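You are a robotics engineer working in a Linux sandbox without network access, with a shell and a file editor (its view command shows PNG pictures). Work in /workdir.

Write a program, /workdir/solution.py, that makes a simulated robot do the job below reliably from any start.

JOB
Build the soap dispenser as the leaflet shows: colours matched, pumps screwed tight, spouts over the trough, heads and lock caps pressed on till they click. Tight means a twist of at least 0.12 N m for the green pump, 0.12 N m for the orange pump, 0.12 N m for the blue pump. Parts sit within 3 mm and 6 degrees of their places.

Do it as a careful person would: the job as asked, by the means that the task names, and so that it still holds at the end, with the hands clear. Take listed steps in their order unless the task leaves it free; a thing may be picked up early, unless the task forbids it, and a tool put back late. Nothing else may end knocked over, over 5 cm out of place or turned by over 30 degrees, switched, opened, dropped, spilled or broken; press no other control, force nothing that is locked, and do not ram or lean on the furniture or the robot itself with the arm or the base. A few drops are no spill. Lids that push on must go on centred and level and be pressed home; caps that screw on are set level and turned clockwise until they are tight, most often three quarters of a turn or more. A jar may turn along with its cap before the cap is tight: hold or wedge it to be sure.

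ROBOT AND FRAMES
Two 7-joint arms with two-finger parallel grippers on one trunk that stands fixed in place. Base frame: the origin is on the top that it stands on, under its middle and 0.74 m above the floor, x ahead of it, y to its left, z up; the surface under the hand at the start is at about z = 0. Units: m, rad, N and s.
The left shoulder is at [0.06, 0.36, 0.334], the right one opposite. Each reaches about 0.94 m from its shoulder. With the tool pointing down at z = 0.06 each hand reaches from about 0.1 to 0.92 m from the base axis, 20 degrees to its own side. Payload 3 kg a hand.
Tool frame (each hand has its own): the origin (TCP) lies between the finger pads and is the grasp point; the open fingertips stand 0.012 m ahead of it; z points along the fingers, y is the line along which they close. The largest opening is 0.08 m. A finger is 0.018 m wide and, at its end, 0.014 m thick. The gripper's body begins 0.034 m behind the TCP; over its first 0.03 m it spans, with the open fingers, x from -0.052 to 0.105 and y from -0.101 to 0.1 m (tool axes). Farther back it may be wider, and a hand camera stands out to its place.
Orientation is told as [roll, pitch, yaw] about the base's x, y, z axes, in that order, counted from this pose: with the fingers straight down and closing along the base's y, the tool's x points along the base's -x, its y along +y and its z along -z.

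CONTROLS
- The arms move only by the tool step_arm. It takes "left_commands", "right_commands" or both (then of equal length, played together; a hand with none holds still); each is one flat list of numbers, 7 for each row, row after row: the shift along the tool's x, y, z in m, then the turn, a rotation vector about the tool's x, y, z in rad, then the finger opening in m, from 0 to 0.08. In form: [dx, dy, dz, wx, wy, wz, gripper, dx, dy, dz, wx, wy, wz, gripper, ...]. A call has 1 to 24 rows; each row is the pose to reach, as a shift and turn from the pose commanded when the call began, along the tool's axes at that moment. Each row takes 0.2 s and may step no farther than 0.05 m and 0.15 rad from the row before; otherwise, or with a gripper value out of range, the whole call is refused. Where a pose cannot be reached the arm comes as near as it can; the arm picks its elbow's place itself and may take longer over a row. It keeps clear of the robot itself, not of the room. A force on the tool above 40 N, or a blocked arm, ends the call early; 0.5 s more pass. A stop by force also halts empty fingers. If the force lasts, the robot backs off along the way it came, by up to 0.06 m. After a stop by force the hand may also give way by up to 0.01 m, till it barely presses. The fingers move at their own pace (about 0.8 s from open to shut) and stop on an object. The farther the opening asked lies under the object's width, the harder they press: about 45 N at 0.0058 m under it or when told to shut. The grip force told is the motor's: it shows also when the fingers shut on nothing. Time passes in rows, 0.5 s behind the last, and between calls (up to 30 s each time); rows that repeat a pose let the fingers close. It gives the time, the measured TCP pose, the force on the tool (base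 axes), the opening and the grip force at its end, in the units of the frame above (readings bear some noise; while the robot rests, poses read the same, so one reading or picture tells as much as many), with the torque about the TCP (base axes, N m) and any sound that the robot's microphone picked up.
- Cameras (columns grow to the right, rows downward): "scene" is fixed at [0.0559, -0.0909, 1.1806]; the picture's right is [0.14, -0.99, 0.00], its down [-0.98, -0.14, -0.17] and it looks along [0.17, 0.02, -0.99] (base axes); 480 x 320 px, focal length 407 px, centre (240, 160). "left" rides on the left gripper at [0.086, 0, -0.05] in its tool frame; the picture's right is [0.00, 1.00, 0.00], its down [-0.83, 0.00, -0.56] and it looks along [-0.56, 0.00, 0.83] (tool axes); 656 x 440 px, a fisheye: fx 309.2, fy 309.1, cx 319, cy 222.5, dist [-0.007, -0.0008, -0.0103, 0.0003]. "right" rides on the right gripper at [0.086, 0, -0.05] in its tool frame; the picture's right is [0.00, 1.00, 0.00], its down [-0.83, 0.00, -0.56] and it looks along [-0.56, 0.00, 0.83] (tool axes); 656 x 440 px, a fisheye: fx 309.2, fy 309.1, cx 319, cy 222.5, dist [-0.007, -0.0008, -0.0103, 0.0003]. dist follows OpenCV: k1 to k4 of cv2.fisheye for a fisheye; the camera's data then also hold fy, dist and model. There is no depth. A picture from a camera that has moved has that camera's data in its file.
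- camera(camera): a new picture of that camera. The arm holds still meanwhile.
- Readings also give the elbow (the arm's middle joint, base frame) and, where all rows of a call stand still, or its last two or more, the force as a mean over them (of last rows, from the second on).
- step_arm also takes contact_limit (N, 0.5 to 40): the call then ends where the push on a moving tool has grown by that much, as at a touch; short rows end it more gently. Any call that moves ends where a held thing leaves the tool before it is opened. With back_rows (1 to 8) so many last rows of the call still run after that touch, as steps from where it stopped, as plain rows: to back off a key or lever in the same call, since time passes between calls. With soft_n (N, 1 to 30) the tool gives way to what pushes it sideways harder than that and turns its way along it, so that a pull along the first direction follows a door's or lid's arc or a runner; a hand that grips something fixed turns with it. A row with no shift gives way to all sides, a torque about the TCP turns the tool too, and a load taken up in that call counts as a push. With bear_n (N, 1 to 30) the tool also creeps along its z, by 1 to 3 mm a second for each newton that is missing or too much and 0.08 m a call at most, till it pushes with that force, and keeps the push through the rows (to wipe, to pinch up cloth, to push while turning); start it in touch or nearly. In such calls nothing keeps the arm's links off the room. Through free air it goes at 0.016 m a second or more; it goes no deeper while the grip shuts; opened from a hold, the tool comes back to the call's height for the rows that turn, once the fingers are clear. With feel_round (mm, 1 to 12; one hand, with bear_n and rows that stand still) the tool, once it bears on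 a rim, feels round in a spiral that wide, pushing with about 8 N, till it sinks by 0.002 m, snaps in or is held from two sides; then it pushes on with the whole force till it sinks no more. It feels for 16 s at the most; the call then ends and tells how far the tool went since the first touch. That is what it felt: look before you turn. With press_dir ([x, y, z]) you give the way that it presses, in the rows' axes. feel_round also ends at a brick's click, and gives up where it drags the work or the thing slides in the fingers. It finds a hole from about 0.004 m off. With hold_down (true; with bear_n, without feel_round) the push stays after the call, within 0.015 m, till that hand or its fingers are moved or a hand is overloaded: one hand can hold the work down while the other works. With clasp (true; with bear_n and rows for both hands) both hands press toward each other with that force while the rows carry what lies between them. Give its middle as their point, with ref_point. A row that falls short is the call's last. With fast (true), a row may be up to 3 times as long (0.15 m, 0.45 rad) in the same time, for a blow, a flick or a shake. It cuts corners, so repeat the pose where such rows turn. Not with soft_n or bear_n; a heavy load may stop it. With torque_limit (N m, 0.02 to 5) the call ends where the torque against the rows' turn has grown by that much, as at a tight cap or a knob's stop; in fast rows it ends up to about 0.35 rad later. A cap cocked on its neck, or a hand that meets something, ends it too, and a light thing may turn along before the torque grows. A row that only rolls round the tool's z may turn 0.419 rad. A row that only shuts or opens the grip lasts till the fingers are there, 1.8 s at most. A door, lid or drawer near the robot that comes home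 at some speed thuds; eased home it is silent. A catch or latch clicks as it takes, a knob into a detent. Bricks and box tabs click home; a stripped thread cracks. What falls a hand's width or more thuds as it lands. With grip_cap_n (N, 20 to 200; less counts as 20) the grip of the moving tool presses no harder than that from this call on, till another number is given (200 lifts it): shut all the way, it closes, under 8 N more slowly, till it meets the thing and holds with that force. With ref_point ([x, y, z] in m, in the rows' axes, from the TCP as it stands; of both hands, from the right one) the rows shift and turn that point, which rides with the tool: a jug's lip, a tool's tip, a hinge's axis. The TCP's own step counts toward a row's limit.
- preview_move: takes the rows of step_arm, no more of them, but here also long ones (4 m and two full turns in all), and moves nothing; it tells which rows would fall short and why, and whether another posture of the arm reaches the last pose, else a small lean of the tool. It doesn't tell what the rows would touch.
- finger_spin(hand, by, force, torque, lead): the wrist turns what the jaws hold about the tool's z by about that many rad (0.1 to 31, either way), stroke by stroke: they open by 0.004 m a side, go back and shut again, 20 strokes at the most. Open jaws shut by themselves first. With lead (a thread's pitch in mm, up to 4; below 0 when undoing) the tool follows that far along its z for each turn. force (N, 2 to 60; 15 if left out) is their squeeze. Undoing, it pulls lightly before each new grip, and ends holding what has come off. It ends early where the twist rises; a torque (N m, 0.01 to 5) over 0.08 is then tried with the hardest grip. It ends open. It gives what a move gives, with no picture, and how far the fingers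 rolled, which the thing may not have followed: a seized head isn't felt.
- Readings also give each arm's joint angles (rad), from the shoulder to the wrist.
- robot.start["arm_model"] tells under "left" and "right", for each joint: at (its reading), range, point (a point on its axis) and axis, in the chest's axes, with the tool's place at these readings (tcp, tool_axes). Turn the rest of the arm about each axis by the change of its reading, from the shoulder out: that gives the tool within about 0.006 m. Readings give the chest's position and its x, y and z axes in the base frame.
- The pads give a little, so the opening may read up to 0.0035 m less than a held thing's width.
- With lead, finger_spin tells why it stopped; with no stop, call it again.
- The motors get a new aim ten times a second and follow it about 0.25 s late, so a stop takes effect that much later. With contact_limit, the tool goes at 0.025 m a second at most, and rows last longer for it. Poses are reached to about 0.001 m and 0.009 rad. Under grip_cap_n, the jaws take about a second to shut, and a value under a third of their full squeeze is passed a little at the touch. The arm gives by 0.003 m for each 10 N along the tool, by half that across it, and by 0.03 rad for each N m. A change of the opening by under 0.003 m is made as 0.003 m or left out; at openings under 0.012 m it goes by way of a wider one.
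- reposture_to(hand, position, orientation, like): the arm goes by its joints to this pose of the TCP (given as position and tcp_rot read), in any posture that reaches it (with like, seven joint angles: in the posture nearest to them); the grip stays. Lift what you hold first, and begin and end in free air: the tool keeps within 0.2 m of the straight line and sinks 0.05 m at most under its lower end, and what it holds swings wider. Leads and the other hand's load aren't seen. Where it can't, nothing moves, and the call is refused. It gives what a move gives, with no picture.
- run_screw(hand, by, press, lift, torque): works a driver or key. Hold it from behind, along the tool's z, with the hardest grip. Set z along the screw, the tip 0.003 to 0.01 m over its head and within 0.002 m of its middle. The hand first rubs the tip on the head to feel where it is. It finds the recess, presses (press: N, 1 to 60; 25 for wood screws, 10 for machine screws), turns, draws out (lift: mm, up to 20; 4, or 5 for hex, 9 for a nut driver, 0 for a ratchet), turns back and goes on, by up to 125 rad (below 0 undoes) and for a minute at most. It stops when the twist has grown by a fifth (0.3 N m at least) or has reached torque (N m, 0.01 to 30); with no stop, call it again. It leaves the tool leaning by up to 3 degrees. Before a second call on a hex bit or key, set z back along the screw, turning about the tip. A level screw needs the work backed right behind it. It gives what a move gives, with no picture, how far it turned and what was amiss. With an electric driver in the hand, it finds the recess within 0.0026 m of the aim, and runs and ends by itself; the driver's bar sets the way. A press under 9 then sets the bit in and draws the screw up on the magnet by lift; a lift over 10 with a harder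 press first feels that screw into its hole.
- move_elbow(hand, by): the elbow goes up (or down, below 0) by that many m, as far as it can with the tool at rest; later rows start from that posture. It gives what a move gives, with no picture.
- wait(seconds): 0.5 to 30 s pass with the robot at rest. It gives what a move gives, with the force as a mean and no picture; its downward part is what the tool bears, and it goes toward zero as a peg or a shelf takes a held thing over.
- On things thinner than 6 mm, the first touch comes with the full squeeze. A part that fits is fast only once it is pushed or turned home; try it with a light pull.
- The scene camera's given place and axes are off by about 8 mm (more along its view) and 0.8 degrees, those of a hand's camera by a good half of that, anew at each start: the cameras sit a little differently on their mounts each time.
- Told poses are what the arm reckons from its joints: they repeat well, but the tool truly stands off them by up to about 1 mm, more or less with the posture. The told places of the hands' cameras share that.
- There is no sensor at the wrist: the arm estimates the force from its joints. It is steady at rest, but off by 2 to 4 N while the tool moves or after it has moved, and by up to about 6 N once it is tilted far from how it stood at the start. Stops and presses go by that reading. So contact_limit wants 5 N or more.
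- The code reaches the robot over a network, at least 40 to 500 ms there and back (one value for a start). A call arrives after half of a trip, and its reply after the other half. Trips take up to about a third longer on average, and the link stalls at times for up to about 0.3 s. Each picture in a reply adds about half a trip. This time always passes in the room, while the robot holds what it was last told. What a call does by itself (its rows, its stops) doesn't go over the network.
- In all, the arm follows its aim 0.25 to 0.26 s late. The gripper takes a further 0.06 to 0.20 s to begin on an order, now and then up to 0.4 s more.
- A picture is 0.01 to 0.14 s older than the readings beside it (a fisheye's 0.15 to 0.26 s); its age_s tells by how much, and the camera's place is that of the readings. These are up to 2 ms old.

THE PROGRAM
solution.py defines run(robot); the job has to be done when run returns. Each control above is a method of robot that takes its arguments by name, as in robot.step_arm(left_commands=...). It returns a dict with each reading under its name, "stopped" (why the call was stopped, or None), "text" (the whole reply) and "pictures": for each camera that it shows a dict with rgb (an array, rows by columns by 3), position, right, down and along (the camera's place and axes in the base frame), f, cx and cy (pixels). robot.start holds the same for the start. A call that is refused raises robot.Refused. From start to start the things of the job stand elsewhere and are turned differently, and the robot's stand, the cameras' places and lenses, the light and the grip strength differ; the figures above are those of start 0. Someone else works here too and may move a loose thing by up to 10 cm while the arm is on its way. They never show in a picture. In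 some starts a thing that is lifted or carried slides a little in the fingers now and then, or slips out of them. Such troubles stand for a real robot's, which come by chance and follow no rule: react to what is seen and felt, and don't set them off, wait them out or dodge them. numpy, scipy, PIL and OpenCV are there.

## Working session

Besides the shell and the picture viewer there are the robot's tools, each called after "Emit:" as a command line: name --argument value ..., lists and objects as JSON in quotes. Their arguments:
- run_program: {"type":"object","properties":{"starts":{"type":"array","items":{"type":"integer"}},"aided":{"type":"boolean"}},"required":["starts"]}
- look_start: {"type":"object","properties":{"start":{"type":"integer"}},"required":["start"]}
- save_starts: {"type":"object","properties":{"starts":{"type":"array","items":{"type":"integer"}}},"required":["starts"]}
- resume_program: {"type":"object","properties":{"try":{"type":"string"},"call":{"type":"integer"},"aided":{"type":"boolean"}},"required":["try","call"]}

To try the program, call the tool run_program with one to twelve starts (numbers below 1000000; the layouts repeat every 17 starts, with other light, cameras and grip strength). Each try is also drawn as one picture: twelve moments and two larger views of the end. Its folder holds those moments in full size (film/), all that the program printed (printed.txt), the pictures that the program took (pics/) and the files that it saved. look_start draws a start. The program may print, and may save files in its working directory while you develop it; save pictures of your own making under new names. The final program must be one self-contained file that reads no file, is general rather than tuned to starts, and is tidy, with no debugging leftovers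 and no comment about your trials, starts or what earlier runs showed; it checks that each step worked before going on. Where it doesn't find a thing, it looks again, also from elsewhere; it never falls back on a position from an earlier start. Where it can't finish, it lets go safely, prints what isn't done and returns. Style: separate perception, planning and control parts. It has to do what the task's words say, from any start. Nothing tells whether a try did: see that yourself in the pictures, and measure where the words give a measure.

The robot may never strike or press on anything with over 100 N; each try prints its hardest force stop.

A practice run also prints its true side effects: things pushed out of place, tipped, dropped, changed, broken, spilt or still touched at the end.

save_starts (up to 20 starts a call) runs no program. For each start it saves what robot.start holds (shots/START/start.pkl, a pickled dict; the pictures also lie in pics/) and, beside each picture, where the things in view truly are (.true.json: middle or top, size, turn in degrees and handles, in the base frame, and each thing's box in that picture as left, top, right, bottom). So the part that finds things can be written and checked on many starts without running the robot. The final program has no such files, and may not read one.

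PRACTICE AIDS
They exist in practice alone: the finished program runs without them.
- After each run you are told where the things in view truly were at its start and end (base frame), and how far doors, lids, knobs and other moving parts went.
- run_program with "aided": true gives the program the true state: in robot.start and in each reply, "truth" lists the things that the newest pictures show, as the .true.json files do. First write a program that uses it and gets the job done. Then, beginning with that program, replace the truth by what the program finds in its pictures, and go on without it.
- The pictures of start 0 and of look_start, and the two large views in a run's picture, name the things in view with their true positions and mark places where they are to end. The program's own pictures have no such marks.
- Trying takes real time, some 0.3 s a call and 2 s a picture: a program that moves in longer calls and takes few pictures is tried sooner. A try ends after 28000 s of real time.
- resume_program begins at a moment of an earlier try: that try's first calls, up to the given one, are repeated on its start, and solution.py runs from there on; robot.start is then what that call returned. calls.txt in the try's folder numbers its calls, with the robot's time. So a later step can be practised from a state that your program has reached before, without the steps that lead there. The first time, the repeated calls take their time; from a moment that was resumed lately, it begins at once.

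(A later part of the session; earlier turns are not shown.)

```bash
cd /workdir && cat src/f_find.py
```

```text
# ======================================================================================
# Perception: finding things on the table
# ======================================================================================

LIKELY = 0.38   # support from which a thing counts as being where it was thought to be


def table_tint(views):
    """The commonest tint that the views show on the table in front of the robot."""
    points = np.stack(np.meshgrid(np.arange(0.1, 0.6, 0.004), np.arange(-0.45, 0.45, 0.004), [0.0]), -1).reshape(-1, 3)
    tints = np.vstack([view.raw_tint.at(pixels)[view.clear.at(pixels) > 0.99]
                       for view in views for pixels in [view.project(points)]])
    tint = np.median(tints, 0)
    for radius in (0.1, 0.06, 0.04, 0.03, 0.03):
        tint = tints[np.linalg.norm(tints - tint, axis=1) < radius].mean(0)
    return tint


def top_heights(kind, place, cells):
    """Height of a thing's top over each of the table's points; minus infinity beside the thing."""
    eye, local = np.r_[place[:2, 3], 50], inverse(place)
    rays = unit(np.c_[cells.reshape(-1, 2), np.zeros(cells.size // 2)] - eye)
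    depths = kind.shape.cast(apply(local, eye), rays @ local[:3, :3].T)[0]
    return (eye[2] + depths * rays[:, 2]).reshape(cells.shape[:-1])


class Survey:
    """What several views show of a part of the table, laid on level planes and seen from above."""

    CELL = 2.5 * MM
    LAYER = 3 * MM

    def __init__(self, views, low=(-0.15, -0.95), high=(0.85, 1.05)):
        self.views = views
        self.classes = [view.classes() for view in views]
        self.cells = np.stack(np.meshgrid(*(np.arange(a, b, self.CELL) for a, b in zip(low, high)), indexing="ij"), -1)
        self.layers = {}
        self.known = []
        self.seated = []

    def erase(self, boxes, tints):
        """Takes out of the views what is explained by boxes with these tints."""
        corners = boxes.grown(2 * MM).corners()
        for view, classes in zip(self.views, self.classes):
            mask = np.zeros(classes.shape[:2], np.uint8)
            for box in corners:
                if view.within(view.project(box), -60).any():
                    seams = view.project(np.linspace(box[:, None], box, 3).reshape(-1, 3))
                    cv2.fillConvexPoly(mask, cv2.convexHull(seams.round().astype(np.int32)), 1)
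            mask = cv2.dilate(mask, np.ones((3, 3))) > 0
            erased = classes[mask] * np.isin(CLASSES, tints)
            classes[mask] -= erased
            classes[mask, -1] += erased.sum(1, dtype=np.uint8)
        self.layers.clear()

    def window(self, point, reach):
        """The part of the survey that lies round a point."""
        window = copy.copy(self)
        steps = np.arange(-reach, reach, self.CELL)
        window.cells, window.layers = point[:2] + np.stack(np.meshgrid(steps, steps, indexing="ij"), -1), {}
        return window

    def know(self, things):
        for thing in things:
            self.erase(thing.hull, [thing.tint, "grey", "glare"] + ["wood"] * (thing.tint == "orange"))
            self.known.append(thing)

    def layer(self, height):
        """For each tint, the share of the views that show it at each point of the plane. Near views count more."""
        height = round(height / self.LAYER) * self.LAYER
        if height not in self.layers:
            points = np.dstack([self.cells, np.full(self.cells.shape[:2], height)]).astype(np.float32)
            shown = 0
            for view, classes in zip(self.views, self.classes):
                rays = apply(inverse(view.pose).astype(np.float32), points)
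                pixels, weight = view.pixels(rays).astype(np.float32), np.sum(rays ** 2, -1, keepdims=True) ** -1.5
                shown += weight / 255 * cv2.remap(classes, pixels, None, cv2.INTER_LINEAR)
            self.layers[height] = dict(zip(CLASSES, np.moveaxis(shown / (shown[..., :-1].sum(-1, keepdims=True) + 0.3), -1, 0)))
        return self.layers[height]

    def table(self):
        """Where the table ends: its least and its greatest x and y."""
        shown = self.layer(0)["table"] > 0.6
        xs, ys = self.cells[:, 0, 0], self.cells[0, :, 1]
        ends = []
        for places, shares, low in ((xs, shown[:, abs(ys) < 0.5].mean(1), 0), (ys, shown[(xs > 0.1) & (xs < 0.7)].mean(0), -0.4)):
            bare = places[shares < 0.08]
            ends.append((bare[bare < low].max(initial=places[0]), bare[bare > 0.45].min(initial=places[-1])))
        return np.transpose(ends)

    def matches(self, thing, rest, count=2, yaws=None):
        """The poses at which the footprint of the thing, resting so, best matches its tint; each with its score."""
        kind = thing.kind
        low, high = kind.shape.outline.at(rest).bounds()
        reach = math.hypot(*np.maximum(-low[0], high[0])[:2])
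        half = math.ceil(reach / self.CELL) + 6
        steps = self.CELL * np.arange(-3 * half, 3 * half + 1) / 3
        tops = top_heights(kind, rest, np.stack(np.meshgrid(steps, steps, indexing="ij"), -1))
        level = apply(rest, (0, 0, kind.level * MM))[2]
        inside = (tops > -MM) & (tops < level + 65 * MM)
        away = ndimage.distance_transform_edt(~inside) * self.CELL / 3
        around = (away > 2 * MM) & (away < 11 * MM) & np.isinf(tops)
        template = cv2.blur(9 * (inside / inside.sum() - around / around.sum()), (3, 3))

        layer = self.layer(level)
        evidence = np.maximum(layer[thing.tint] + 0.7 * layer["glare"] - layer["table"], 0)
        if yaws is None:
            period = 2 * math.pi / (1 if tilt_of(rest) else kind.turns)
            yaws = [0] if spins(thing, rest) else np.arange(0, period, max(3 * MM / reach, 0.03))
        best, best_yaw = np.full(evidence.shape, -1.0, np.float32), np.zeros(evidence.shape)
        for yaw in yaws:
            turn = cv2.getRotationMatrix2D((3 * half, 3 * half), math.degrees(yaw), 1)
            scores = cv2.filter2D(evidence, -1, cv2.warpAffine(template, turn, template.shape)[::3, ::3],
                                  borderType=cv2.BORDER_CONSTANT)
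            best_yaw[scores > best] = yaw
            best = np.maximum(best, scores)
        peaks = np.argwhere((best == ndimage.maximum_filter(best, 9)) & (best > 0.08))
        peaks = sorted(map(tuple, peaks), key=lambda peak: -best[peak])[:count]
        return [(float(best[peak]), planar(*self.cells[peak], 0, best_yaw[peak]) @ rest) for peak in peaks]

    def shows(self, thing, place):
        """The share of the thing's tint along its middle line, were it at the place."""
        low, high = thing.kind.shape.outline.bounds()
        points = apply(place, np.linspace((0.8 * low[0, 0], 0, 0), (0.8 * high[0, 0], 0, 0), 12))
        layer = self.layer(place[2, 3] + thing.kind.level * MM)[thing.tint]
        return ndimage.map_coordinates(layer, ((points[:, :2] - self.cells[0, 0]) / self.CELL).T, order=1).mean()

    def nearest(self, place, count=4):
        """The views that show a place best."""
        point = apply(place, [(0, 0, 0.01)])
        views = [view for view in self.views if view.within(view.project(point))[0] and not view.hidden(point, self.known)[0]]
        return sorted(views, key=lambda view: distance(view.pose, place))[:count] or self.views[:1]

    def fit(self, thing, place, shift=3):
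        return fit_resting(thing, place, self.nearest(place), shift, self.known, self.seated if thing.kind is STAND else ())

    def find(self, thing):
        """The likeliest fit of the thing anywhere in the survey, or None."""
        matches = [match for rest in thing.rests for match in self.matches(thing, rest, 5)]
        belief, best = 0.0, None
        for score, place in sorted(matches, key=lambda match: -match[0]):
            for twin in thing.kind.twins if 0.5 * math.sqrt(score) > belief else ():
                found = self.fit(thing, upright(place) @ planar(yaw=twin) @ inverse(upright(place)) @ place)
                if math.sqrt(score) * found.weight ** 2 > belief:
                    belief, best = math.sqrt(score) * found.weight ** 2, found
        return best

    def tumbled(self, thing):
        """The pose, turned any way, with the most of the thing's tint in it and the least beside it. Bred from random poses."""
        layers = [self.layer(height) for height in np.arange(0, CLUTTER + 0.03, self.LAYER)]
        volume = np.dstack([(layer[thing.tint] - layer["table"]) / (1 + layer["known"]) for layer in layers])
        origin, voxel = np.r_[self.cells[0, 0], 0], np.array([self.CELL, self.CELL, self.LAYER])
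        middle = thing.kind.shape.outline.poses[0]
        edges = apply(inverse(middle), RANDOM.permutation(thing.kind.shape.points)[:70])
        outward = np.sign(edges) * (np.abs(edges) > thing.kind.shape.outline.halves - 3 * MM)
        body = np.vstack([edges - 1.5 * MM * outward, edges + 6 * MM * outward])
        weights = np.r_[np.ones(len(edges)), -0.6 * outward.any(1)] / len(edges)
        odds = np.maximum(volume, 0.001).ravel().astype(float) ** 4
        centres = origin + voxel * np.transpose(np.unravel_index(RANDOM.choice(len(odds), 12000, p=odds / odds.sum()), volume.shape))
        turns = (Rotation.from_rotvec(RANDOM.uniform(-math.pi, math.pi, (12000, 1)) * (0, 0, 1))
                 * Rotation.from_rotvec(RANDOM.normal(size=(12000, 3)) * RANDOM.uniform(0, 1, (12000, 1)) * (1.6, 0.6, 0)))
        for step in MM * np.array([8, 6, 5, 4, 3, 2, 1.5, 1, 0.7, 0]):
            points = centres[:, None] + body @ turns.as_matrix().swapaxes(1, 2)
            fill = ndimage.map_coordinates(volume, ((points - origin) / voxel).T, order=1, mode="nearest").T @ weights
            lowest = points[:, :len(edges), 2].min(1)
            parents = np.repeat(np.argsort(np.maximum(-50 * lowest, np.minimum(5 * lowest, 0.1)) - fill)[:150], 30)
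            steps = step * RANDOM.normal(size=(len(parents), 6)) * RANDOM.uniform(0, 1, (len(parents), 1))
            centres = centres[parents] + steps[:, :3]
            turns = turns[parents] * Rotation.from_rotvec(steps[:, 3:] / levers(thing))
        return pose(centres[0], turns[0].as_rotvec()) @ inverse(middle)


def upright(place):
    return planar(*place[:3, 3], yaw_of(place))


def spins(thing, place):
    """Whether the thing looks the same however it is turned on the spot."""
    return thing.kind.turns == ROUND and abs(place[2, 2]) > 0.9


def levers(thing):
    """How far the thing reaches out from each of its three axes."""
    halves = thing.kind.shape.outline.halves[0]
    return np.maximum(np.roll(halves, 1), np.roll(halves, 2))


def turned_over(thing, place, turn):
    """The pose turned about the thing's middle."""
    middle = thing.kind.shape.outline.poses[0]
    return place @ middle @ pose(turn=turn) @ inverse(middle)


def lettering(place, views, scenery):
    """How much whiter a plate at the place is where its lettering belongs than where it would be upside down."""
    total = 0.0
    for view in views:
        face = math.copysign(2 * MM, apply(inverse(place), view.pose[:3, 3])[1])
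        rows = [apply(place, np.linspace((-0.016, face, z), (0.016, face, z), 24)) for z in (0.0107, 0.0217)]
        tints = [view.raw_tint.at(view.project(row)) - view.camera.table_tint - TINTS["grey"] for row in rows]
        shown = ~view.hidden(rows[0], scenery) & ~view.hidden(rows[1], scenery)
        total += np.sum((np.linalg.norm(tints[0], axis=1) - np.linalg.norm(tints[1], axis=1))[shown])
    return total


def socket_shade(place, views, scenery):
    """How bright the underside of a cap or a head at the place is in its middle, against the ring round it. Near views count more."""
    ring = MM * np.array([(math.cos(angle), math.sin(angle), 0) for angle in np.linspace(0, 6, 16)])
    shades, weights = [0.8], [1.0]
    for view in views:
        eye, inner, outer = apply(inverse(place), view.pose[:3, 3]), apply(place, 1.5 * ring), apply(place, 5 * ring)
        if unit(eye)[2] < -0.5 and view.within(view.project(outer)).all() and not view.hidden(outer, scenery).any():
            middle, around = (np.median(view.image.at(view.project(points)).sum(1)) for points in (inner, outer))
            shades.append(middle / around)
            weights.append(1 / (eye @ eye))
    return np.average(shades, weights=weights)


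def right_way_up(thing, place, views, scenery):
    """The pose itself, or for a part that may have fallen its twin the other way up, if the views speak for that."""
    twin = turned_over(thing, place, (0, math.pi, 0))
    if thing.kind is PLATE and tilt_of(place) > 0.2:
        return twin if lettering(place, views, scenery) < 0 else place
    if thing.handled and thing.kind in (CAP, HEAD) and abs(place[2, 2]) > 0.8:
        upward, capsized = (place, twin) if place[2, 2] > 0 else (twin, place)
        shade = socket_shade(capsized, views, scenery)
        return capsized if shade < 0.72 else upward if shade > 0.9 else place
    if thing.handled and thing.kind in (TROUGH, CAP, HEAD):
        this, other = (fit_resting(thing, guess, views, 2, scenery) for guess in (place, twin))
        if other.evidence > 1.15 * max(this.evidence, 10):
            return other.pose
    return place


def fit_resting(thing, place, views, shift, scenery, riders=()):
    """Fit of a thing that may be off by that many millimetres. Its height and tilt are known, unless it lies askew."""
    turns = np.degrees(shift * MM / levers(thing)) + 0.2
    if thing.askew:
        return fit(thing, place, views, spread(shift, shift, shift, *turns), scenery, place @ thing.kind.shape.outline.poses[0])
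    yaw = 0 if spins(thing, place) else turns.min()
    found = fit(thing, place, views, spread(shift, shift, 0.5, 0, 0, yaw), scenery, upright(place), riders)
    return replace(found, pose=raised(found.pose, place[2, 3] - found.pose[2, 3]))


def survey_of(world, views):
    """A survey of the table without the robot and the leaflet."""
    survey = Survey(views, world.table[0] + 0.025, world.table[1] - 0.025)
    survey.erase(ROBOT_FEET, ["grey", "glare"])
    survey.seated = world.seated
    if world.leaflet.pose is not None:
        survey.erase(world.leaflet.hull.grown(np.array([15, 8, 3]) * MM), CLASSES[1:])
        survey.known.append(world.leaflet)
    return survey


def fit_leaflet(world, place, views):
    for shift in (10, 4):
        place = fit(world.leaflet, place, views, spread(shift, shift, 0.5, 0.3, 0.2, shift / 6), [], upright(place)).pose
    return place


def find_leaflet(world, views):
    """The leaflet leans at the back of the table and faces the robot."""
    matches = survey_of(world, views).matches(world.leaflet, LEAFLET.rests[0], 1, np.radians(np.arange(-160, -20, 2)))
    return fit_leaflet(world, matches[0][1], views) if matches else None


def find_fallen(world, survey, part):
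    """Where a part lies that has fallen: anywhere in one of its usual ways, or askew near the place where it fell."""
    def merit(fitted):
        sunken = apply(fitted.pose, part.kind.shape.points)[:, 2].min() < -3 * MM
        return fitted.evidence * (0.7 if sunken or part.kind is BOTTLE and fitted.pose[2, 2] < -0.3 else 1)

    part.handled = True
    at_rest, axes = replace(part, askew=False), np.eye(3)[{HEAD: [1], PLATE: [0, 1]}.get(part.kind, [0])]
    tumbled = survey.window(part.pose[:3, 3], 0.12 + levers(part).max()).tumbled(part)
    plain = survey.find(at_rest)
    guesses = [turned_over(part, tumbled, quarters * math.pi / 2 * axis) for quarters in (1, 2, 3) for axis in axes]
    guesses += [tumbled, part.pose, world.goal(part)] + ([plain.pose] if plain else [])
    found = max((survey.fit(part, guess, shift) for guess in guesses for shift in (2, 5)), key=merit)
    for shift in (4, 3, 2, 1):
        found = max(found, survey.fit(part, found.pose, shift), key=merit)
    if part.kind in (BAR, PLATE) and found.pose[2, 2] < -0.3:
        found.pose = turned_over(part, found.pose, (math.pi, 0, 0))
    rest = settled(part, found.pose, 4.5 * MM)
    if rest is not found.pose:
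        found, part.askew = replace(found, pose=survey.fit(at_rest, rest, 1).pose), False
    if plain and merit(plain) > merit(found) * (0.85 if part.askew else 1):
        found, part.askew = plain, False
    return found


def stays(world, survey, thing):
    """The fit of a thing at its last known place, or for a plate in a slot of the holder; None if it has no such place."""
    if thing.kind is PLATE and world.holder.pose is not None and not thing.handled:
        slot = max((world.holder.pose @ slot for slot in HOLDER_SLOTS), key=lambda slot: survey.shows(thing, slot))
        if survey.shows(thing, slot) > 0.3:
            return Fit(slot, 1.0, 0)
    if thing.pose is None:
        return None
    riders = world.seated if thing is world.stand else []
    return fit_resting(thing, thing.pose, survey.nearest(thing.pose), 3, world.besides(thing, *riders), riders)


def find_again(world, survey, thing):
    """Where a thing is now: at its last known place, unless the views leave doubt and another place fits much better."""
    if thing.askew:
        return find_fallen(world, survey, thing)
    if thing.kind is HOLDER and thing.pose is None:
        def plates_in(strip):
            return sum(survey.shows(plate, strip @ slot) for plate in world.of_kind(PLATE) for slot in HOLDER_SLOTS)

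        strips = [place for _, place in survey.matches(thing, np.eye(4))]
        return survey.fit(thing, max(strips, key=plates_in)) if strips else None
    here = stays(world, survey, thing)
    if here and here.support > thing.kind.sure + 0.1:
        return here
    elsewhere = survey.find(thing)
    return elsewhere if elsewhere and (not here or elsewhere.support > here.support + 0.08) else here


def sits(world, part, place):
    """Whether a part at the place is in its seat, if not yet pressed or screwed home."""
    goal = raised(world.goal(part, place), part.kind.proud / 2)
    corners = part.kind.shape.outline.corners()[0]
    off = apply(place, corners) - apply(goal, corners)
    return math.hypot(*off.mean(0)[:2]) < 3 * MM and np.abs(off[:, 2]).max() < part.kind.proud / 2 + 2.8 * MM


def carrier_of(world, part):
    """The fixture on which a part rests, if any."""
    if world.stand.pose is not None and sits(world, part, part.pose):
        return world.stand
    carrier = {PLATE: world.holder, PUMP: world.rack, HEAD: world.board, BAR: world.cradle}.get(part.kind)
    if carrier and carrier.pose is not None and part.pose[2, 3] > 4 * MM:
        return carrier if carrier.kind.shape.outline.at(carrier.pose).gaps_to_points(part.pose[None, :3, 3]).min() < 5 * MM else None
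    return None


def locate(world, views):
    """Finds all that is not seated: first what has stayed in place, then the rest, big things first.

    Returns the things about which the views leave doubt.
    """
    if world.leaflet.pose is not None:
        world.leaflet.pose = fit_leaflet(world, world.leaflet.pose, views)
    survey, doubtful = survey_of(world, views), []

    def accept(thing, found):
        world.move(thing, right_way_up(thing, found.pose, survey.nearest(found.pose), survey.known))
        survey.know([thing] + survey.seated * (thing is world.stand))

    things = [thing for kind in (STAND, BAR, BOTTLE, PUMP, TROUGH, RACK, HOLDER, BOARD, PLATE, HEAD, CAP)
              for thing in world.of_kind(kind) if not thing.seated and not thing.in_hand]
    for thing in things:
        found = None if thing.pose is None or thing.askew else stays(world, survey, thing)
        if found and found.support > thing.kind.sure + 0.1:
            accept(thing, found)
    for thing in sorted((thing for thing in things if thing not in survey.known), key=lambda thing: thing.askew):
        found = find_again(world, survey, thing)
        if found is None or found.support < thing.kind.sure:
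            doubtful.append(thing)
        if found:
            accept(thing, found)
    bar = world.part(BAR)
    if bar.loose and not bar.askew and bar.pose[2, 3] > 6 * MM:
        world.cradle.pose = planar(*bar.pose[:2, 3], 0, yaw_of(bar.pose))
    for part in world.parts:
        if part.loose:
            part.on = None if part in doubtful else carrier_of(world, part)
            if part.seated:
                part.pose, part.askew = world.goal(part, part.pose), False
    return doubtful


def relocate_stand(world, views):
    """Finds the stand near its last known place. Tells whether the views leave no doubt."""
    survey = survey_of(world, views).window(world.stand.pose[:3, 3], 0.28)
    survey.know(world.besides(world.stand, world.leaflet, *world.seated))
    found = find_again(world, survey, world.stand)
    sure = found.support > STAND.sure + 0.1 * (distance(found.pose, world.stand.pose) > 5 * MM)
    if sure:
        world.move(world.stand, found.pose)
    return sure


# ======================================================================================
# Perception: close looks while at work
# ======================================================================================

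def believable(thing, found):
    """Whether a fit shows the thing where it was expected. Chance gives less support to a fit with many points."""
    return found.support > thing.clarity * (min(LIKELY, thing.kind.sure - 0.05) - 0.08 * (found.count > 1000))


def confirm(world, thing, views, shift, just_seen=False):
    """Corrects the pose of a thing that may be off by some millimetres. Tells whether the views show it there.

    For a thing that has just been seen there, it is enough that they do not speak against it.
    """
    riders = world.seated if thing is world.stand else []
    found = fit_resting(thing, thing.pose, views, shift, world.besides(thing, *riders), riders)
    there = believable(thing, found) and distance(found.pose, thing.pose) < 10 * MM
    if there:
        world.move(thing, found.pose)
    return there or just_seen and (found.count < 60 or found.support > 0.75 * LIKELY)


def sighted(world, thing, views):
    """Like confirm, for a thing that was last seen from afar."""
    return confirm(world, thing, views, 3) and confirm(world, thing, views, 1)


def fit_head(head, views, scenery):
    """A head rests level, nods on its spout or leans where it fell. Gives its pose and whether it is tilted."""
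    def fitted(rest, askew):
        place = planar(*head.pose[:2, 3], 0, yaw_of(head.pose)) @ rest
        for some, shift in ((views[:1], 3), (views[:1], 1), (views, 1)):
            found = fit_resting(replace(head, askew=askew), place, some, shift, scenery)
            place = found.pose
        return found

    level = max((fitted(rest, False) for rest in HEAD.rests if rest is not NODDING), key=lambda found: found.support)
    tilted = [fitted(NODDING, True)] + ([fit_resting(head, head.pose, views, 1, scenery)] if head.askew else [])
    tilted = max(tilted, key=lambda found: found.support)
    margin = 0 if head.askew and head.handled else 0.1
    return (tilted.pose, True) if tilted.support > level.support + margin else (level.pose, False)


def fit_slotted(world, plate, views):
    """A plate stands in its slot of the holder or leans against one side of it. Gives its pose and whether it leans."""
    slot = min((world.holder.pose @ slot for slot in HOLDER_SLOTS), key=lambda slot: distance(slot, plate.pose))
    fits = [fit(plate, slot @ pose(turn=(lean, 0, 0)), views, spread(1.5, 0.7, 0.5, 2, 0.3, 1.5), world.besides(plate))
            for lean in (0, 0.25, -0.25)]
    place = max(fits, key=lambda found: found.support).pose
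    return (place, True) if tilt_of(place) > 0.12 else (plate.pose, plate.askew)


def examine(world, part, views):
    """Settles how a part lies that is about to be taken. Tells whether it is still there in the last of the views."""
    scenery = world.besides(part)
    before, now = (fit_resting(part, part.pose, [view], 1, scenery).support for view in views[-2:])
    if now < part.clarity * max(LIKELY / 2, 0.42 * before):
        return False
    if part.kind is HEAD and tilt_of(part.pose) < 0.6:
        part.pose, part.askew = fit_head(part, views, scenery)
    if part.on is world.holder:
        part.pose, part.askew = fit_slotted(world, part, views)
    if part.kind is not CAP:    # from close by, its top mirrors the dark hand
        part.pose = right_way_up(part, part.pose, views, scenery)
    return confirm(world, part, views, 1)


def fit_in_hand(world, part, held, view):
    """The part's pose in the tool's frame: about where it was, unless the view clearly shows that it has slid."""
    pivot = upright(view.tool @ planar(yaw=math.pi / 2)) @ planar(yaw=math.pi / 2)
    place, give, blur = view.tool @ held, spread(*part.kind.give), spread(0.5, 0.4, 0.4, 0.4, 0.6, 0.6)
    steady, slid = (fit(part, place, [view], play, world.things, pivot) for play in (blur, np.maximum(blur, give)))
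    scan = EdgeScan(part, steady.pose, view, world.things, 2)
    moves = np.sum(scan.pull * (apply(slid.pose @ inverse(steady.pose), scan.points) - scan.points), 1)
    found = slid if slid.support > steady.support + 0.11 and np.sum(np.abs(moves) > 3) > 2 else steady
    move = inverse(pivot) @ found.pose @ inverse(place) @ pivot
    move = pose(*np.split(np.r_[move[:3, 3], turn_of(move)] * (give > 0), 2))
    return replace(found, pose=inverse(view.tool) @ pivot @ move @ inverse(pivot) @ place)


def beside_stand(world, view, part):
    """The view, corrected so that it shows the stand just where it is thought to be."""
    stand, riders, view = world.stand, [rider for rider in world.seated if rider is not part], copy.copy(view)
    found = fit(stand, stand.pose, [view], spread(1.5, 1.5, 1, 0.3, 0.3, 0.6), world.besides(stand, *riders), riders=riders)
    view.tool = stand.pose @ inverse(found.pose) @ view.tool
    return view


def fit_in_seat(world, part, views):
    """The pose of a part that is in its seat or caught a little over it, or None if the views do not show it there."""
    views, proud, options = [beside_stand(world, view, part) for view in views], part.kind.proud / MM, []
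    for rise in [proud / 2] if proud or part.kind is BOTTLE else [0, 2.5, 5]:
        tilts = np.degrees((0.8 + rise / 2) * MM / levers(part))
        play = spread(0.7, 0.7, 2.5 if proud else 0.5, *tilts[:2], 5 if part.kind is HEAD else 0.3)
        found = fit(part, raised(part.pose, rise * MM), views, play, world.besides(part))
        options.append((found.support - 0.01 * rise, found))
    found = max(options, key=lambda option: option[0])[1]
    return found.pose if believable(part, found) else None
```

```bash
cd /workdir && sed -n 1,330p src/g_plan.py
```

```text
# ======================================================================================
# Planning: free space, postures, paths and transfers
# ======================================================================================

# Balls that cover the right arm: link, centre in the link's frame, radius (mm). The left arm is its mirror image.
BALLS = np.array([
    (0, 0, 0, 25, 88), (0, 0, 0, 70, 88), (0, 0, 0, 140, 74), (1, 0, 0, -130, 65), (1, 0, -30, -60, 65),
    (1, 0, -70, 0, 64), (1, 0, 0, 0, 64), (2, 0, 0, 70, 64), (2, 0, -60, 35, 62), (2, 0, -120, 0, 62),
    (2, 0, -180, 0, 62), (3, 0, 0, -90, 60), (3, 40, 25, -45, 58), (3, 83, 55, 0, 58), (4, 0, 0, 0, 58),
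    (4, 0, 0, 55, 58), (4, -40, 45, 25, 58), (4, -83, 95, 0, 60), (5, 0, 0, -230, 60), (5, 0, 40, -180, 50),
    (5, 0, 75, -130, 38), (5, 0, 85, -75, 40), (5, 0, 80, 0, 54), (5, 0, 30, 0, 54), (6, 0, 0, 0, 54),
    (6, 45, 0, 0, 50), (6, 88, 35, 0, 50), (6, 88, -12, 0, 50), (7, 0, 0, 70, 48)])
BALL_LINKS, BALL_RADII = BALLS[:, 0], MM * BALLS[:, 4]
MIRROR = np.where(np.isin(BALL_LINKS, (2, 4, 6))[:, None], (1, 1, -1), (1, -1, 1))
BALL_CENTRES = {"right": MM * BALLS[:, 1:4], "left": MM * BALLS[:, 1:4] * MIRROR}
TRUNK_BALLS, MOVING_BALLS, WRIST_BALLS, ARM_BALLS = slice(0, 10), slice(5, None), slice(20, None), slice(0, 21)

# The plates of the arms, and the foot and the pole of the scene camera.
ROBOT_FITTINGS = Boxes.spanning(
    [((-0.095, 0.08), (side * 0.265, side * 0.455), (0, 0.025)) for side in (-1, 1)]
    + [((-0.045, 0.045), (-0.045, 0.045), (0, 0.06)), ((-0.06, 0.035), (-0.035, 0.035), (0, 0.092)),
       ((-0.1, 0.076), (-0.028, 0.028), (0.09, 0.111)), ((-0.2, 0.022), (-0.028, 0.028), (0.1, 0.3)),
       ((-0.25, 0), (-0.035, 0.035), (0.3, 1.2))])
ROBOT_FEET = Boxes.joined([ROBOT_FITTINGS, Boxes.spanning([((-0.03, 0.13), (side * 0.285, side * 0.435), (0, 0.1)) for side in (-1, 1)])])

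FINGER_GAP = 0.0008     # least room at work: for the fingers,
PALM_GAP = 0.0025       # for the rest of the hand,
LINK_GAP = 0.02         # and for the arm
SELF_GAP = 0.0145       # between the parts of one arm
OTHER_GAP = 0.03        # between the two arms
TRAVEL_GAP = 0.025      # room wanted round the hand and its load on the way
JOINT_SLACK = 0.05
AGILITY = 0.035
ROLL = 0.02             # how far a part may settle after it is laid down
PARK = np.array([0, -0.55, 0, -1.75, 0, 1.2, math.pi / 4])
PEER = np.array([0, -0.4, 0, -1.9, 0, 0.95, math.pi / 4])
DOWNWARD = 0.6          # pitch of the tool at which its camera looks straight down


def ball_centres(hand, frames):
    links = frames[..., BALL_LINKS, :3, :]
    return (links[..., :3] @ BALL_CENTRES[hand][:, :, None])[..., 0] + links[..., 3]


def ball_gap(centres, radii, other_centres, other_radii):
    apart = np.linalg.norm(centres[..., :, None, :] - other_centres[..., None, :, :], axis=-1)
    return (apart - radii[:, None] - other_radii).min((-1, -2))


def arm_balls(postures):
    """Centres and radii of the balls that cover both arms."""
    return np.vstack([np.c_[ball_centres(hand, ARMS[hand].frames(postures[hand])), BALL_RADII] for hand in HANDS])


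def walls(ahead, left):
    return Boxes.spanning([((ahead, 2), (-2, 2), (0, 2)), ((-2, 2), (left, 2), (0, 2))])


def blanket(height, beyond=-2):
    """A layer that stands for whatever may be on the table."""
    return Boxes.spanning([((beyond, 2), (-2, 2), (-1, height))])


class Space:
    """The free space of one arm among the given things, above the given height and beside the other arm."""

    def __init__(self, world, hand, things, above=0.0, other_posture=PARK):
        self.arm = ARMS[hand]
        self.posture = world.postures[hand]
        frames = ARMS[OTHER[hand]].frames(other_posture)
        self.other_centres = ball_centres(OTHER[hand], frames)
        room = [blanket(above), ROBOT_FITTINGS, world.room, hand_boxes(WIDEST).at(frames[-1]).grown(0.01)]
        self.obstacles = Boxes.joined(room + [thing.hull for thing in things])

    def gap(self, boxes, tools, enough=TRAVEL_GAP):
        """Room round boxes that ride with the tool, at each of the tool's poses."""
        return boxes.at(np.asarray(tools)).gaps_to(self.obstacles, enough).min(-1)

    def lets_work(self, tools, opening):
        return self.gap(PALM, tools, 0.01).min() > PALM_GAP and self.gap(fingers(opening), tools, 0.003).min() > FINGER_GAP

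    def arm_gap(self, frames, boxes):
        """Room to spare round the links, and between the parts of the robot."""
        centres = ball_centres(self.arm.hand, frames)
        moving, radii = centres[..., MOVING_BALLS, :], BALL_RADII[MOVING_BALLS]
        low, high = self.obstacles.bounds()
        cloud, margin = moving.reshape(-1, len(radii), 3), radii[:, None] + LINK_GAP + 0.03
        within = (low[:, None] < cloud.max(0) + margin) & (high[:, None] > cloud.min(0) - margin)
        near = self.obstacles[within.all(2).any(1)]
        to_room = (near.gaps_to_points(moving).min(-1, initial=1) - radii).min(-1) - LINK_GAP
        hand = boxes.at(frames[..., -1, :, :])
        to_hand = (hand.gaps_to_points(centres[..., ARM_BALLS, :]).min(-1) - BALL_RADII[ARM_BALLS]).min(-1) - SELF_GAP
        to_trunk = ball_gap(centres[..., WRIST_BALLS, :], BALL_RADII[WRIST_BALLS], centres[..., TRUNK_BALLS, :], BALL_RADII[TRUNK_BALLS])
        other_radii = BALL_RADII + np.where(BALL_LINKS > 0, OTHER_GAP, SELF_GAP)
        to_other = np.minimum((hand.gaps_to_points(self.other_centres).min(-1) - other_radii).min(-1),
                              ball_gap(moving, radii, self.other_centres, other_radii))
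        return np.minimum.reduce([to_room, to_hand, to_trunk - SELF_GAP, to_other])

    def strain(self, postures):
        """How awkward the postures are: near a joint's limit, stretched out, folded up or twisted."""
        slack = np.maximum(self.arm.slack(postures), 0.01)
        stretch, fold = np.maximum(postures[..., 3] + 1.5, 0), np.maximum(-2.8 - postures[..., 3], 0)
        return 0.04 / slack + 1.2 * stretch ** 2 + 8 * fold + 0.08 * postures[..., 2] ** 2 + 0.08 * postures[..., 4] ** 2

    def course(self, tools, boxes=PALM, postures=None):
        """The easiest way for the arm to carry the tool through the poses: its cost and its posture at each."""
        tools = densely(tools)
        postures = self.arm.postures(tools[0]) if postures is None else postures
        postures = postures[self.arm.slack(postures) > JOINT_SLACK]
        postures = postures[np.argsort(self.strain(postures))]
        tracks = postures[::max(1, len(postures) // 40), None]
        for tool in tools[1:]:
            if len(tracks):
                postures, reached = self.arm.follow(tracks[:, -1], tool)
                good = reached & (self.arm.slack(postures) > JOINT_SLACK) & (postures[:, 3] < -0.55)
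                good &= np.abs(postures - tracks[:, -1]).max(1) < 0.5
                tracks = np.concatenate([tracks, postures[:, None]], 1)[good]
        costs = self.strain(tracks).max(1) + 0.05 * np.abs(tracks[:, -1] - self.posture).max(1)
        best = None
        for first in range(0, len(tracks), 8):
            some = np.argsort(costs)[first:first + 8]
            if best and costs[some[0]] > best[0]:
                break
            frames = self.arm.frames(tracks[some])
            for index, gap, agility in zip(some, self.arm_gap(frames, boxes).min(1), self.arm.agility(frames).min(1)):
                cost = costs[index] + 15 * max(0, 0.03 - gap) + 30 * max(0, 2 * AGILITY - agility)
                if gap > 0 and agility > AGILITY and (not best or cost < best[0]):
                    best = cost, tracks[index]
        return best

    def detours(self, goal):
        """Random postures through which a path may lead: beside the straight way, and with the tool near its ends."""
        ends = np.array([self.posture, goal])
        vias = ends[0] + RANDOM.uniform(-0.3, 1.3, (250, 1)).clip(0, 1) * (ends[1] - ends[0])
        vias += RANDOM.uniform(0, 1, (250, 1)) * (PARK - vias) * (0.3, 1, 0.5, 1, 0.5, 1, 0.1)
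        vias += RANDOM.uniform(0, 0.4, (250, 1)) * RANDOM.normal(size=(250, 7))
        jacobians = self.arm.jacobian(self.arm.frames(ends))
        for steps in (np.linalg.pinv(jacobians, 0.03)[..., :3], np.linalg.pinv(jacobians[:, :3] * (np.arange(7) < 4), 0.03)):
            near_ends = ends[:, None] + RANDOM.normal((0, 0, 0.1), 0.08, (2, 40, 3)) @ steps.swapaxes(1, 2)
            vias = np.vstack([vias, *near_ends])
        return vias[self.arm.slack(vias) > np.minimum(0.08, self.arm.slack(ends).min() - 0.01)]

    def path(self, goal, boxes, above):
        """Postures that lead by straight joint moves from the present one to the goal, or None.

        The arm keeps above the given height. Where an end lacks room or height, the way may lack as much near that end.
        """
        def rooms(frames):
            tools, balls = frames[:, -1], (ball_centres(self.arm.hand, frames)[..., 2] - BALL_RADII)[:, MOVING_BALLS]
            return (np.c_[self.gap(boxes, tools), boxes.at(tools).bounds()[0][..., 2].min(1) - above],
                    np.c_[self.arm_gap(frames, boxes), balls.min(1) - LINK_GAP - above])

        ends = self.arm.frames(np.array([self.posture, goal]))
        hand_ends, link_ends = rooms(ends)
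        hand_ends -= 0.3 * np.abs(hand_ends) + 0.001
        link_least = np.minimum(0, link_ends.min(0) - 0.002)
        agility = min(AGILITY, 0.7 * self.arm.agility(ends).min())

        def free(postures):
            frames = self.arm.frames(postures)
            away = np.linalg.norm(frames[:, None, -1, :3, 3] - ends[:, -1, :3, 3], axis=2)
            hand_least = np.minimum((hand_ends + 0.1 * away[..., None]).min(1), TRAVEL_GAP - 0.001)
            hand_rooms, link_rooms = rooms(frames)
            return (hand_rooms > hand_least).all(1) & (link_rooms > link_least).all(1) & (self.arm.agility(frames) > agility)

        @functools.cache
        def linked(i, j):
            count = 2 + int(np.abs(nodes[i] - nodes[j]).sum() / 0.04)
            postures = np.linspace(nodes[i], nodes[j], count)
            return free(postures[count // 8::max(1, count // 4)]).all() and free(postures).all()

        nodes = np.array([self.posture, goal])
        if linked(0, 1):
            return [goal]
        vias = self.detours(goal)
        nodes = np.vstack([nodes, vias[free(vias)]])
        lengths = np.linalg.norm(nodes[:, None] - nodes, axis=2) + 0.3
        for _ in range(1500):
            total, before = csgraph.dijkstra(lengths, indices=0, return_predecessors=True)
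            if np.isinf(total[1]):
                break
            route = [1]
            while route[0]:
                route.insert(0, before[route[0]])
            blocked = next((step for step in zip(route, route[1:]) if not linked(*sorted(step))), None)
            if blocked is None:
                return list(nodes[route[1:]])
            lengths[blocked] = lengths[blocked[::-1]] = 0
        return None


def densely(tools, step=0.02, turn=0.2):
    """The poses with more between them, on straight lines."""
    dense = [tools[0]]
    for a, b in zip(tools, tools[1:]):
        count = math.ceil(max(distance(a, b) / step, angle_between(a, b) / turn, 0.01))
        dense += between(a, b, np.arange(1, count + 1) / count)
    return dense


def hand_boxes(opening, part=None, held=None):
    """Boxes round the hand and round the part that it holds, in the tool's frame."""
    return Boxes.joined([PALM, fingers(opening)] + ([part.kind.shape.hull.at(held)] if part else []))


@dataclass
class Load:
    """A part in a hand."""
    part: Thing
    grip: Grip
    held: np.ndarray        # the part's pose in the tool's frame
    origin: np.ndarray      # where it was taken from


@dataclass
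class Visit:
    """How the hand comes to a part's place: the tool's poses from there outward, and the posture at the last."""
    place: np.ndarray
    tools: list
    posture: np.ndarray
    cost: float
    short: float = 0.0      # the part is let go that far over its place


@dataclass
class Transfer:
    """One carry of a part, to its seat or to a free spot of the table."""
    part: Thing
    hand: str
    grip: Grip
    take: Visit
    leave: Visit = None
    seats: bool = False

    @property
    def cost(self):
        return self.grip.cost + self.take.cost + (self.leave.cost if self.leave else 0)


def ways_out(tool, rise, boxes):
    """Ways from a working pose into free air, with their costs: straight up, on along the fingers, over the clutter."""
    clear = raised(tool, rise + 0.006)
    back = -tool[:3, 2]
    steps = ((0.04, 0), (0, 0.04), (0.07, 0), (0.1, 0), (0.14, 0), (0.02, 0))
    for index, (along, up) in enumerate(steps):
        bend = shifted(clear, along * back + (0, 0, up))
        lacking = max(0, CLUTTER + TRAVEL_GAP - boxes.at(bend).bounds()[0][:, 2].min())
        for rest in sorted({lacking, lacking + 0.04, lacking / 2, 0}):
            yield 0.02 * index + 4 * abs(rest - lacking), [tool, clear, bend, raised(bend, rest)]


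def visit(space, part, places, held, opening, rise):
    """The best visit to one of the places, for a part that lies at held in the tool's frame."""
    loaded = hand_boxes(opening, part, held)
    outer = Boxes.joined([loaded, fingers(WIDEST)])
    load = part.kind.shape.hull.at(held)
    working = np.array(places) @ inverse(held)
    palm_gaps, finger_gaps = space.gap(PALM, working, 0.015), space.gap(fingers(opening), working, 0.003)
    crowding = 25 * (0.015 - palm_gaps) + 100 * (0.003 - finger_gaps)
    fitting = np.flatnonzero((palm_gaps > PALM_GAP) & (finger_gaps > FINGER_GAP))
    reached = [(crowding[index] + course[0], index) for index in fitting for course in [space.course([working[index]], loaded)] if course]
    best = None
    for least, index in sorted(reached)[:6]:
        if best and least + 0.15 > best.cost:
            break
        costs, ways = zip(*ways_out(working[index], rise, outer))
        rooms = space.gap(outer, [way[-1] for way in ways])
        costs = costs + 40 * (TRAVEL_GAP - rooms) + crowding[index]
        for cost, room, tools in sorted(zip(costs, rooms, ways), key=lambda option: option[0]):
            if best and cost > best.cost:
                break
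            if room > 0.008 and space.lets_work(densely(tools, 0.01), opening):
                course = space.gap(load, densely(tools[1:], 0.01)[1:], 0.003).min() > 0.001 and space.course(tools, loaded)
                if course:
                    if not best or cost + course[0] < best.cost:
                        best = Visit(places[index], tools, course[1][-1], cost + course[0])
                    break
    return best


def spaces_among(world, things):
    return {hand: Space(world, hand, things) for hand in HANDS}


def taking(space, part, start, grip):
    """The best visit that takes the part at start with this grip, or None."""
    held = inverse(grip.tool)
    if (space.arm.hand, grip) in part.failed or PALM.gaps_to(part.kind.shape.hull.at(held), 0.01).min() < PALM_GAP:
        return None
    places = [place @ grip.landing @ held for place in alike(part, start)]
    return visit(space, part, places, held, grip.open, max(part.kind.lift, part.kind.entry * part.askew))


def takes(spaces, part, start, grips):
    """The ways to take the part at start, the plainest grips first."""
    for grip, hand in itertools.product(sorted(grips, key=lambda grip: grip.cost), HANDS):
        take = taking(spaces[hand], part, start, grip)
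        if take:
            yield Transfer(part, hand, grip, take)


def varied(grip, turn, rough):
    """A grip near the given one. A rough one may also be askew and off centre."""
    spare = min(abs(grip.drag) + 0.003, (WIDEST - grip.width - 0.008) / 2)
    rise, shift, tilt, slew, drag = RANDOM.uniform(-1, 1, 5) * (0.002, 0.004, 0.11, 0.13 * rough, 0.005 * rough)
    tool = turn @ raised(grip.tool, rise) @ pose((shift, 0, 0), (0, tilt, 0))
    return Grip(tool, grip.width, max(grip.cost, ROUGH * rough), np.clip(grip.drag + drag, -spare, spare), slew)


def room_for(space, tools, opening):
    """Room to spare round the hand at each of the tool's poses; that round the fingers counts more."""
    feet = arm_balls({hand: PARK for hand in HANDS})[np.tile(BALL_LINKS == 0, 2)]
    return np.minimum.reduce([(PALM.at(tools).gaps_to_points(feet[:, :3]).min(-1) - feet[:, 3]).min(-1) - SELF_GAP,
                              space.gap(PALM, tools) - PALM_GAP, 4 * (space.gap(fingers(opening), tools) - FINGER_GAP)])


def odd_grips(spaces, part, place, rough):
    """For a cramped place: the roomiest of many grips that lie between the usual ones."""
    fitting, rated = [], []
    for usual in part.kind.grips if rough else part.kind.fine_grips:
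        odd = [varied(usual, turn, rough) for turn in part.kind.symmetries * (240 // part.kind.turns)]
        tools = np.array([place @ grip.landing for grip in odd])
        rooms = room_for(spaces[HANDS[0]], tools, usual.open)
        fitting += [(rooms[index], odd[index], tools[index]) for index in np.flatnonzero(rooms > 0)[:40]]
    for index, space in itertools.product(RANDOM.permutation(len(fitting))[:400], spaces.values()):
        room, grip, tool = fitting[index]
        postures = space.arm.postures(tool, 40)
        postures = postures[space.arm.slack(postures) > JOINT_SLACK]
        if len(postures):
            rated.append((min(room, space.arm_gap(space.arm.frames(postures), PALM).max()), grip))
```

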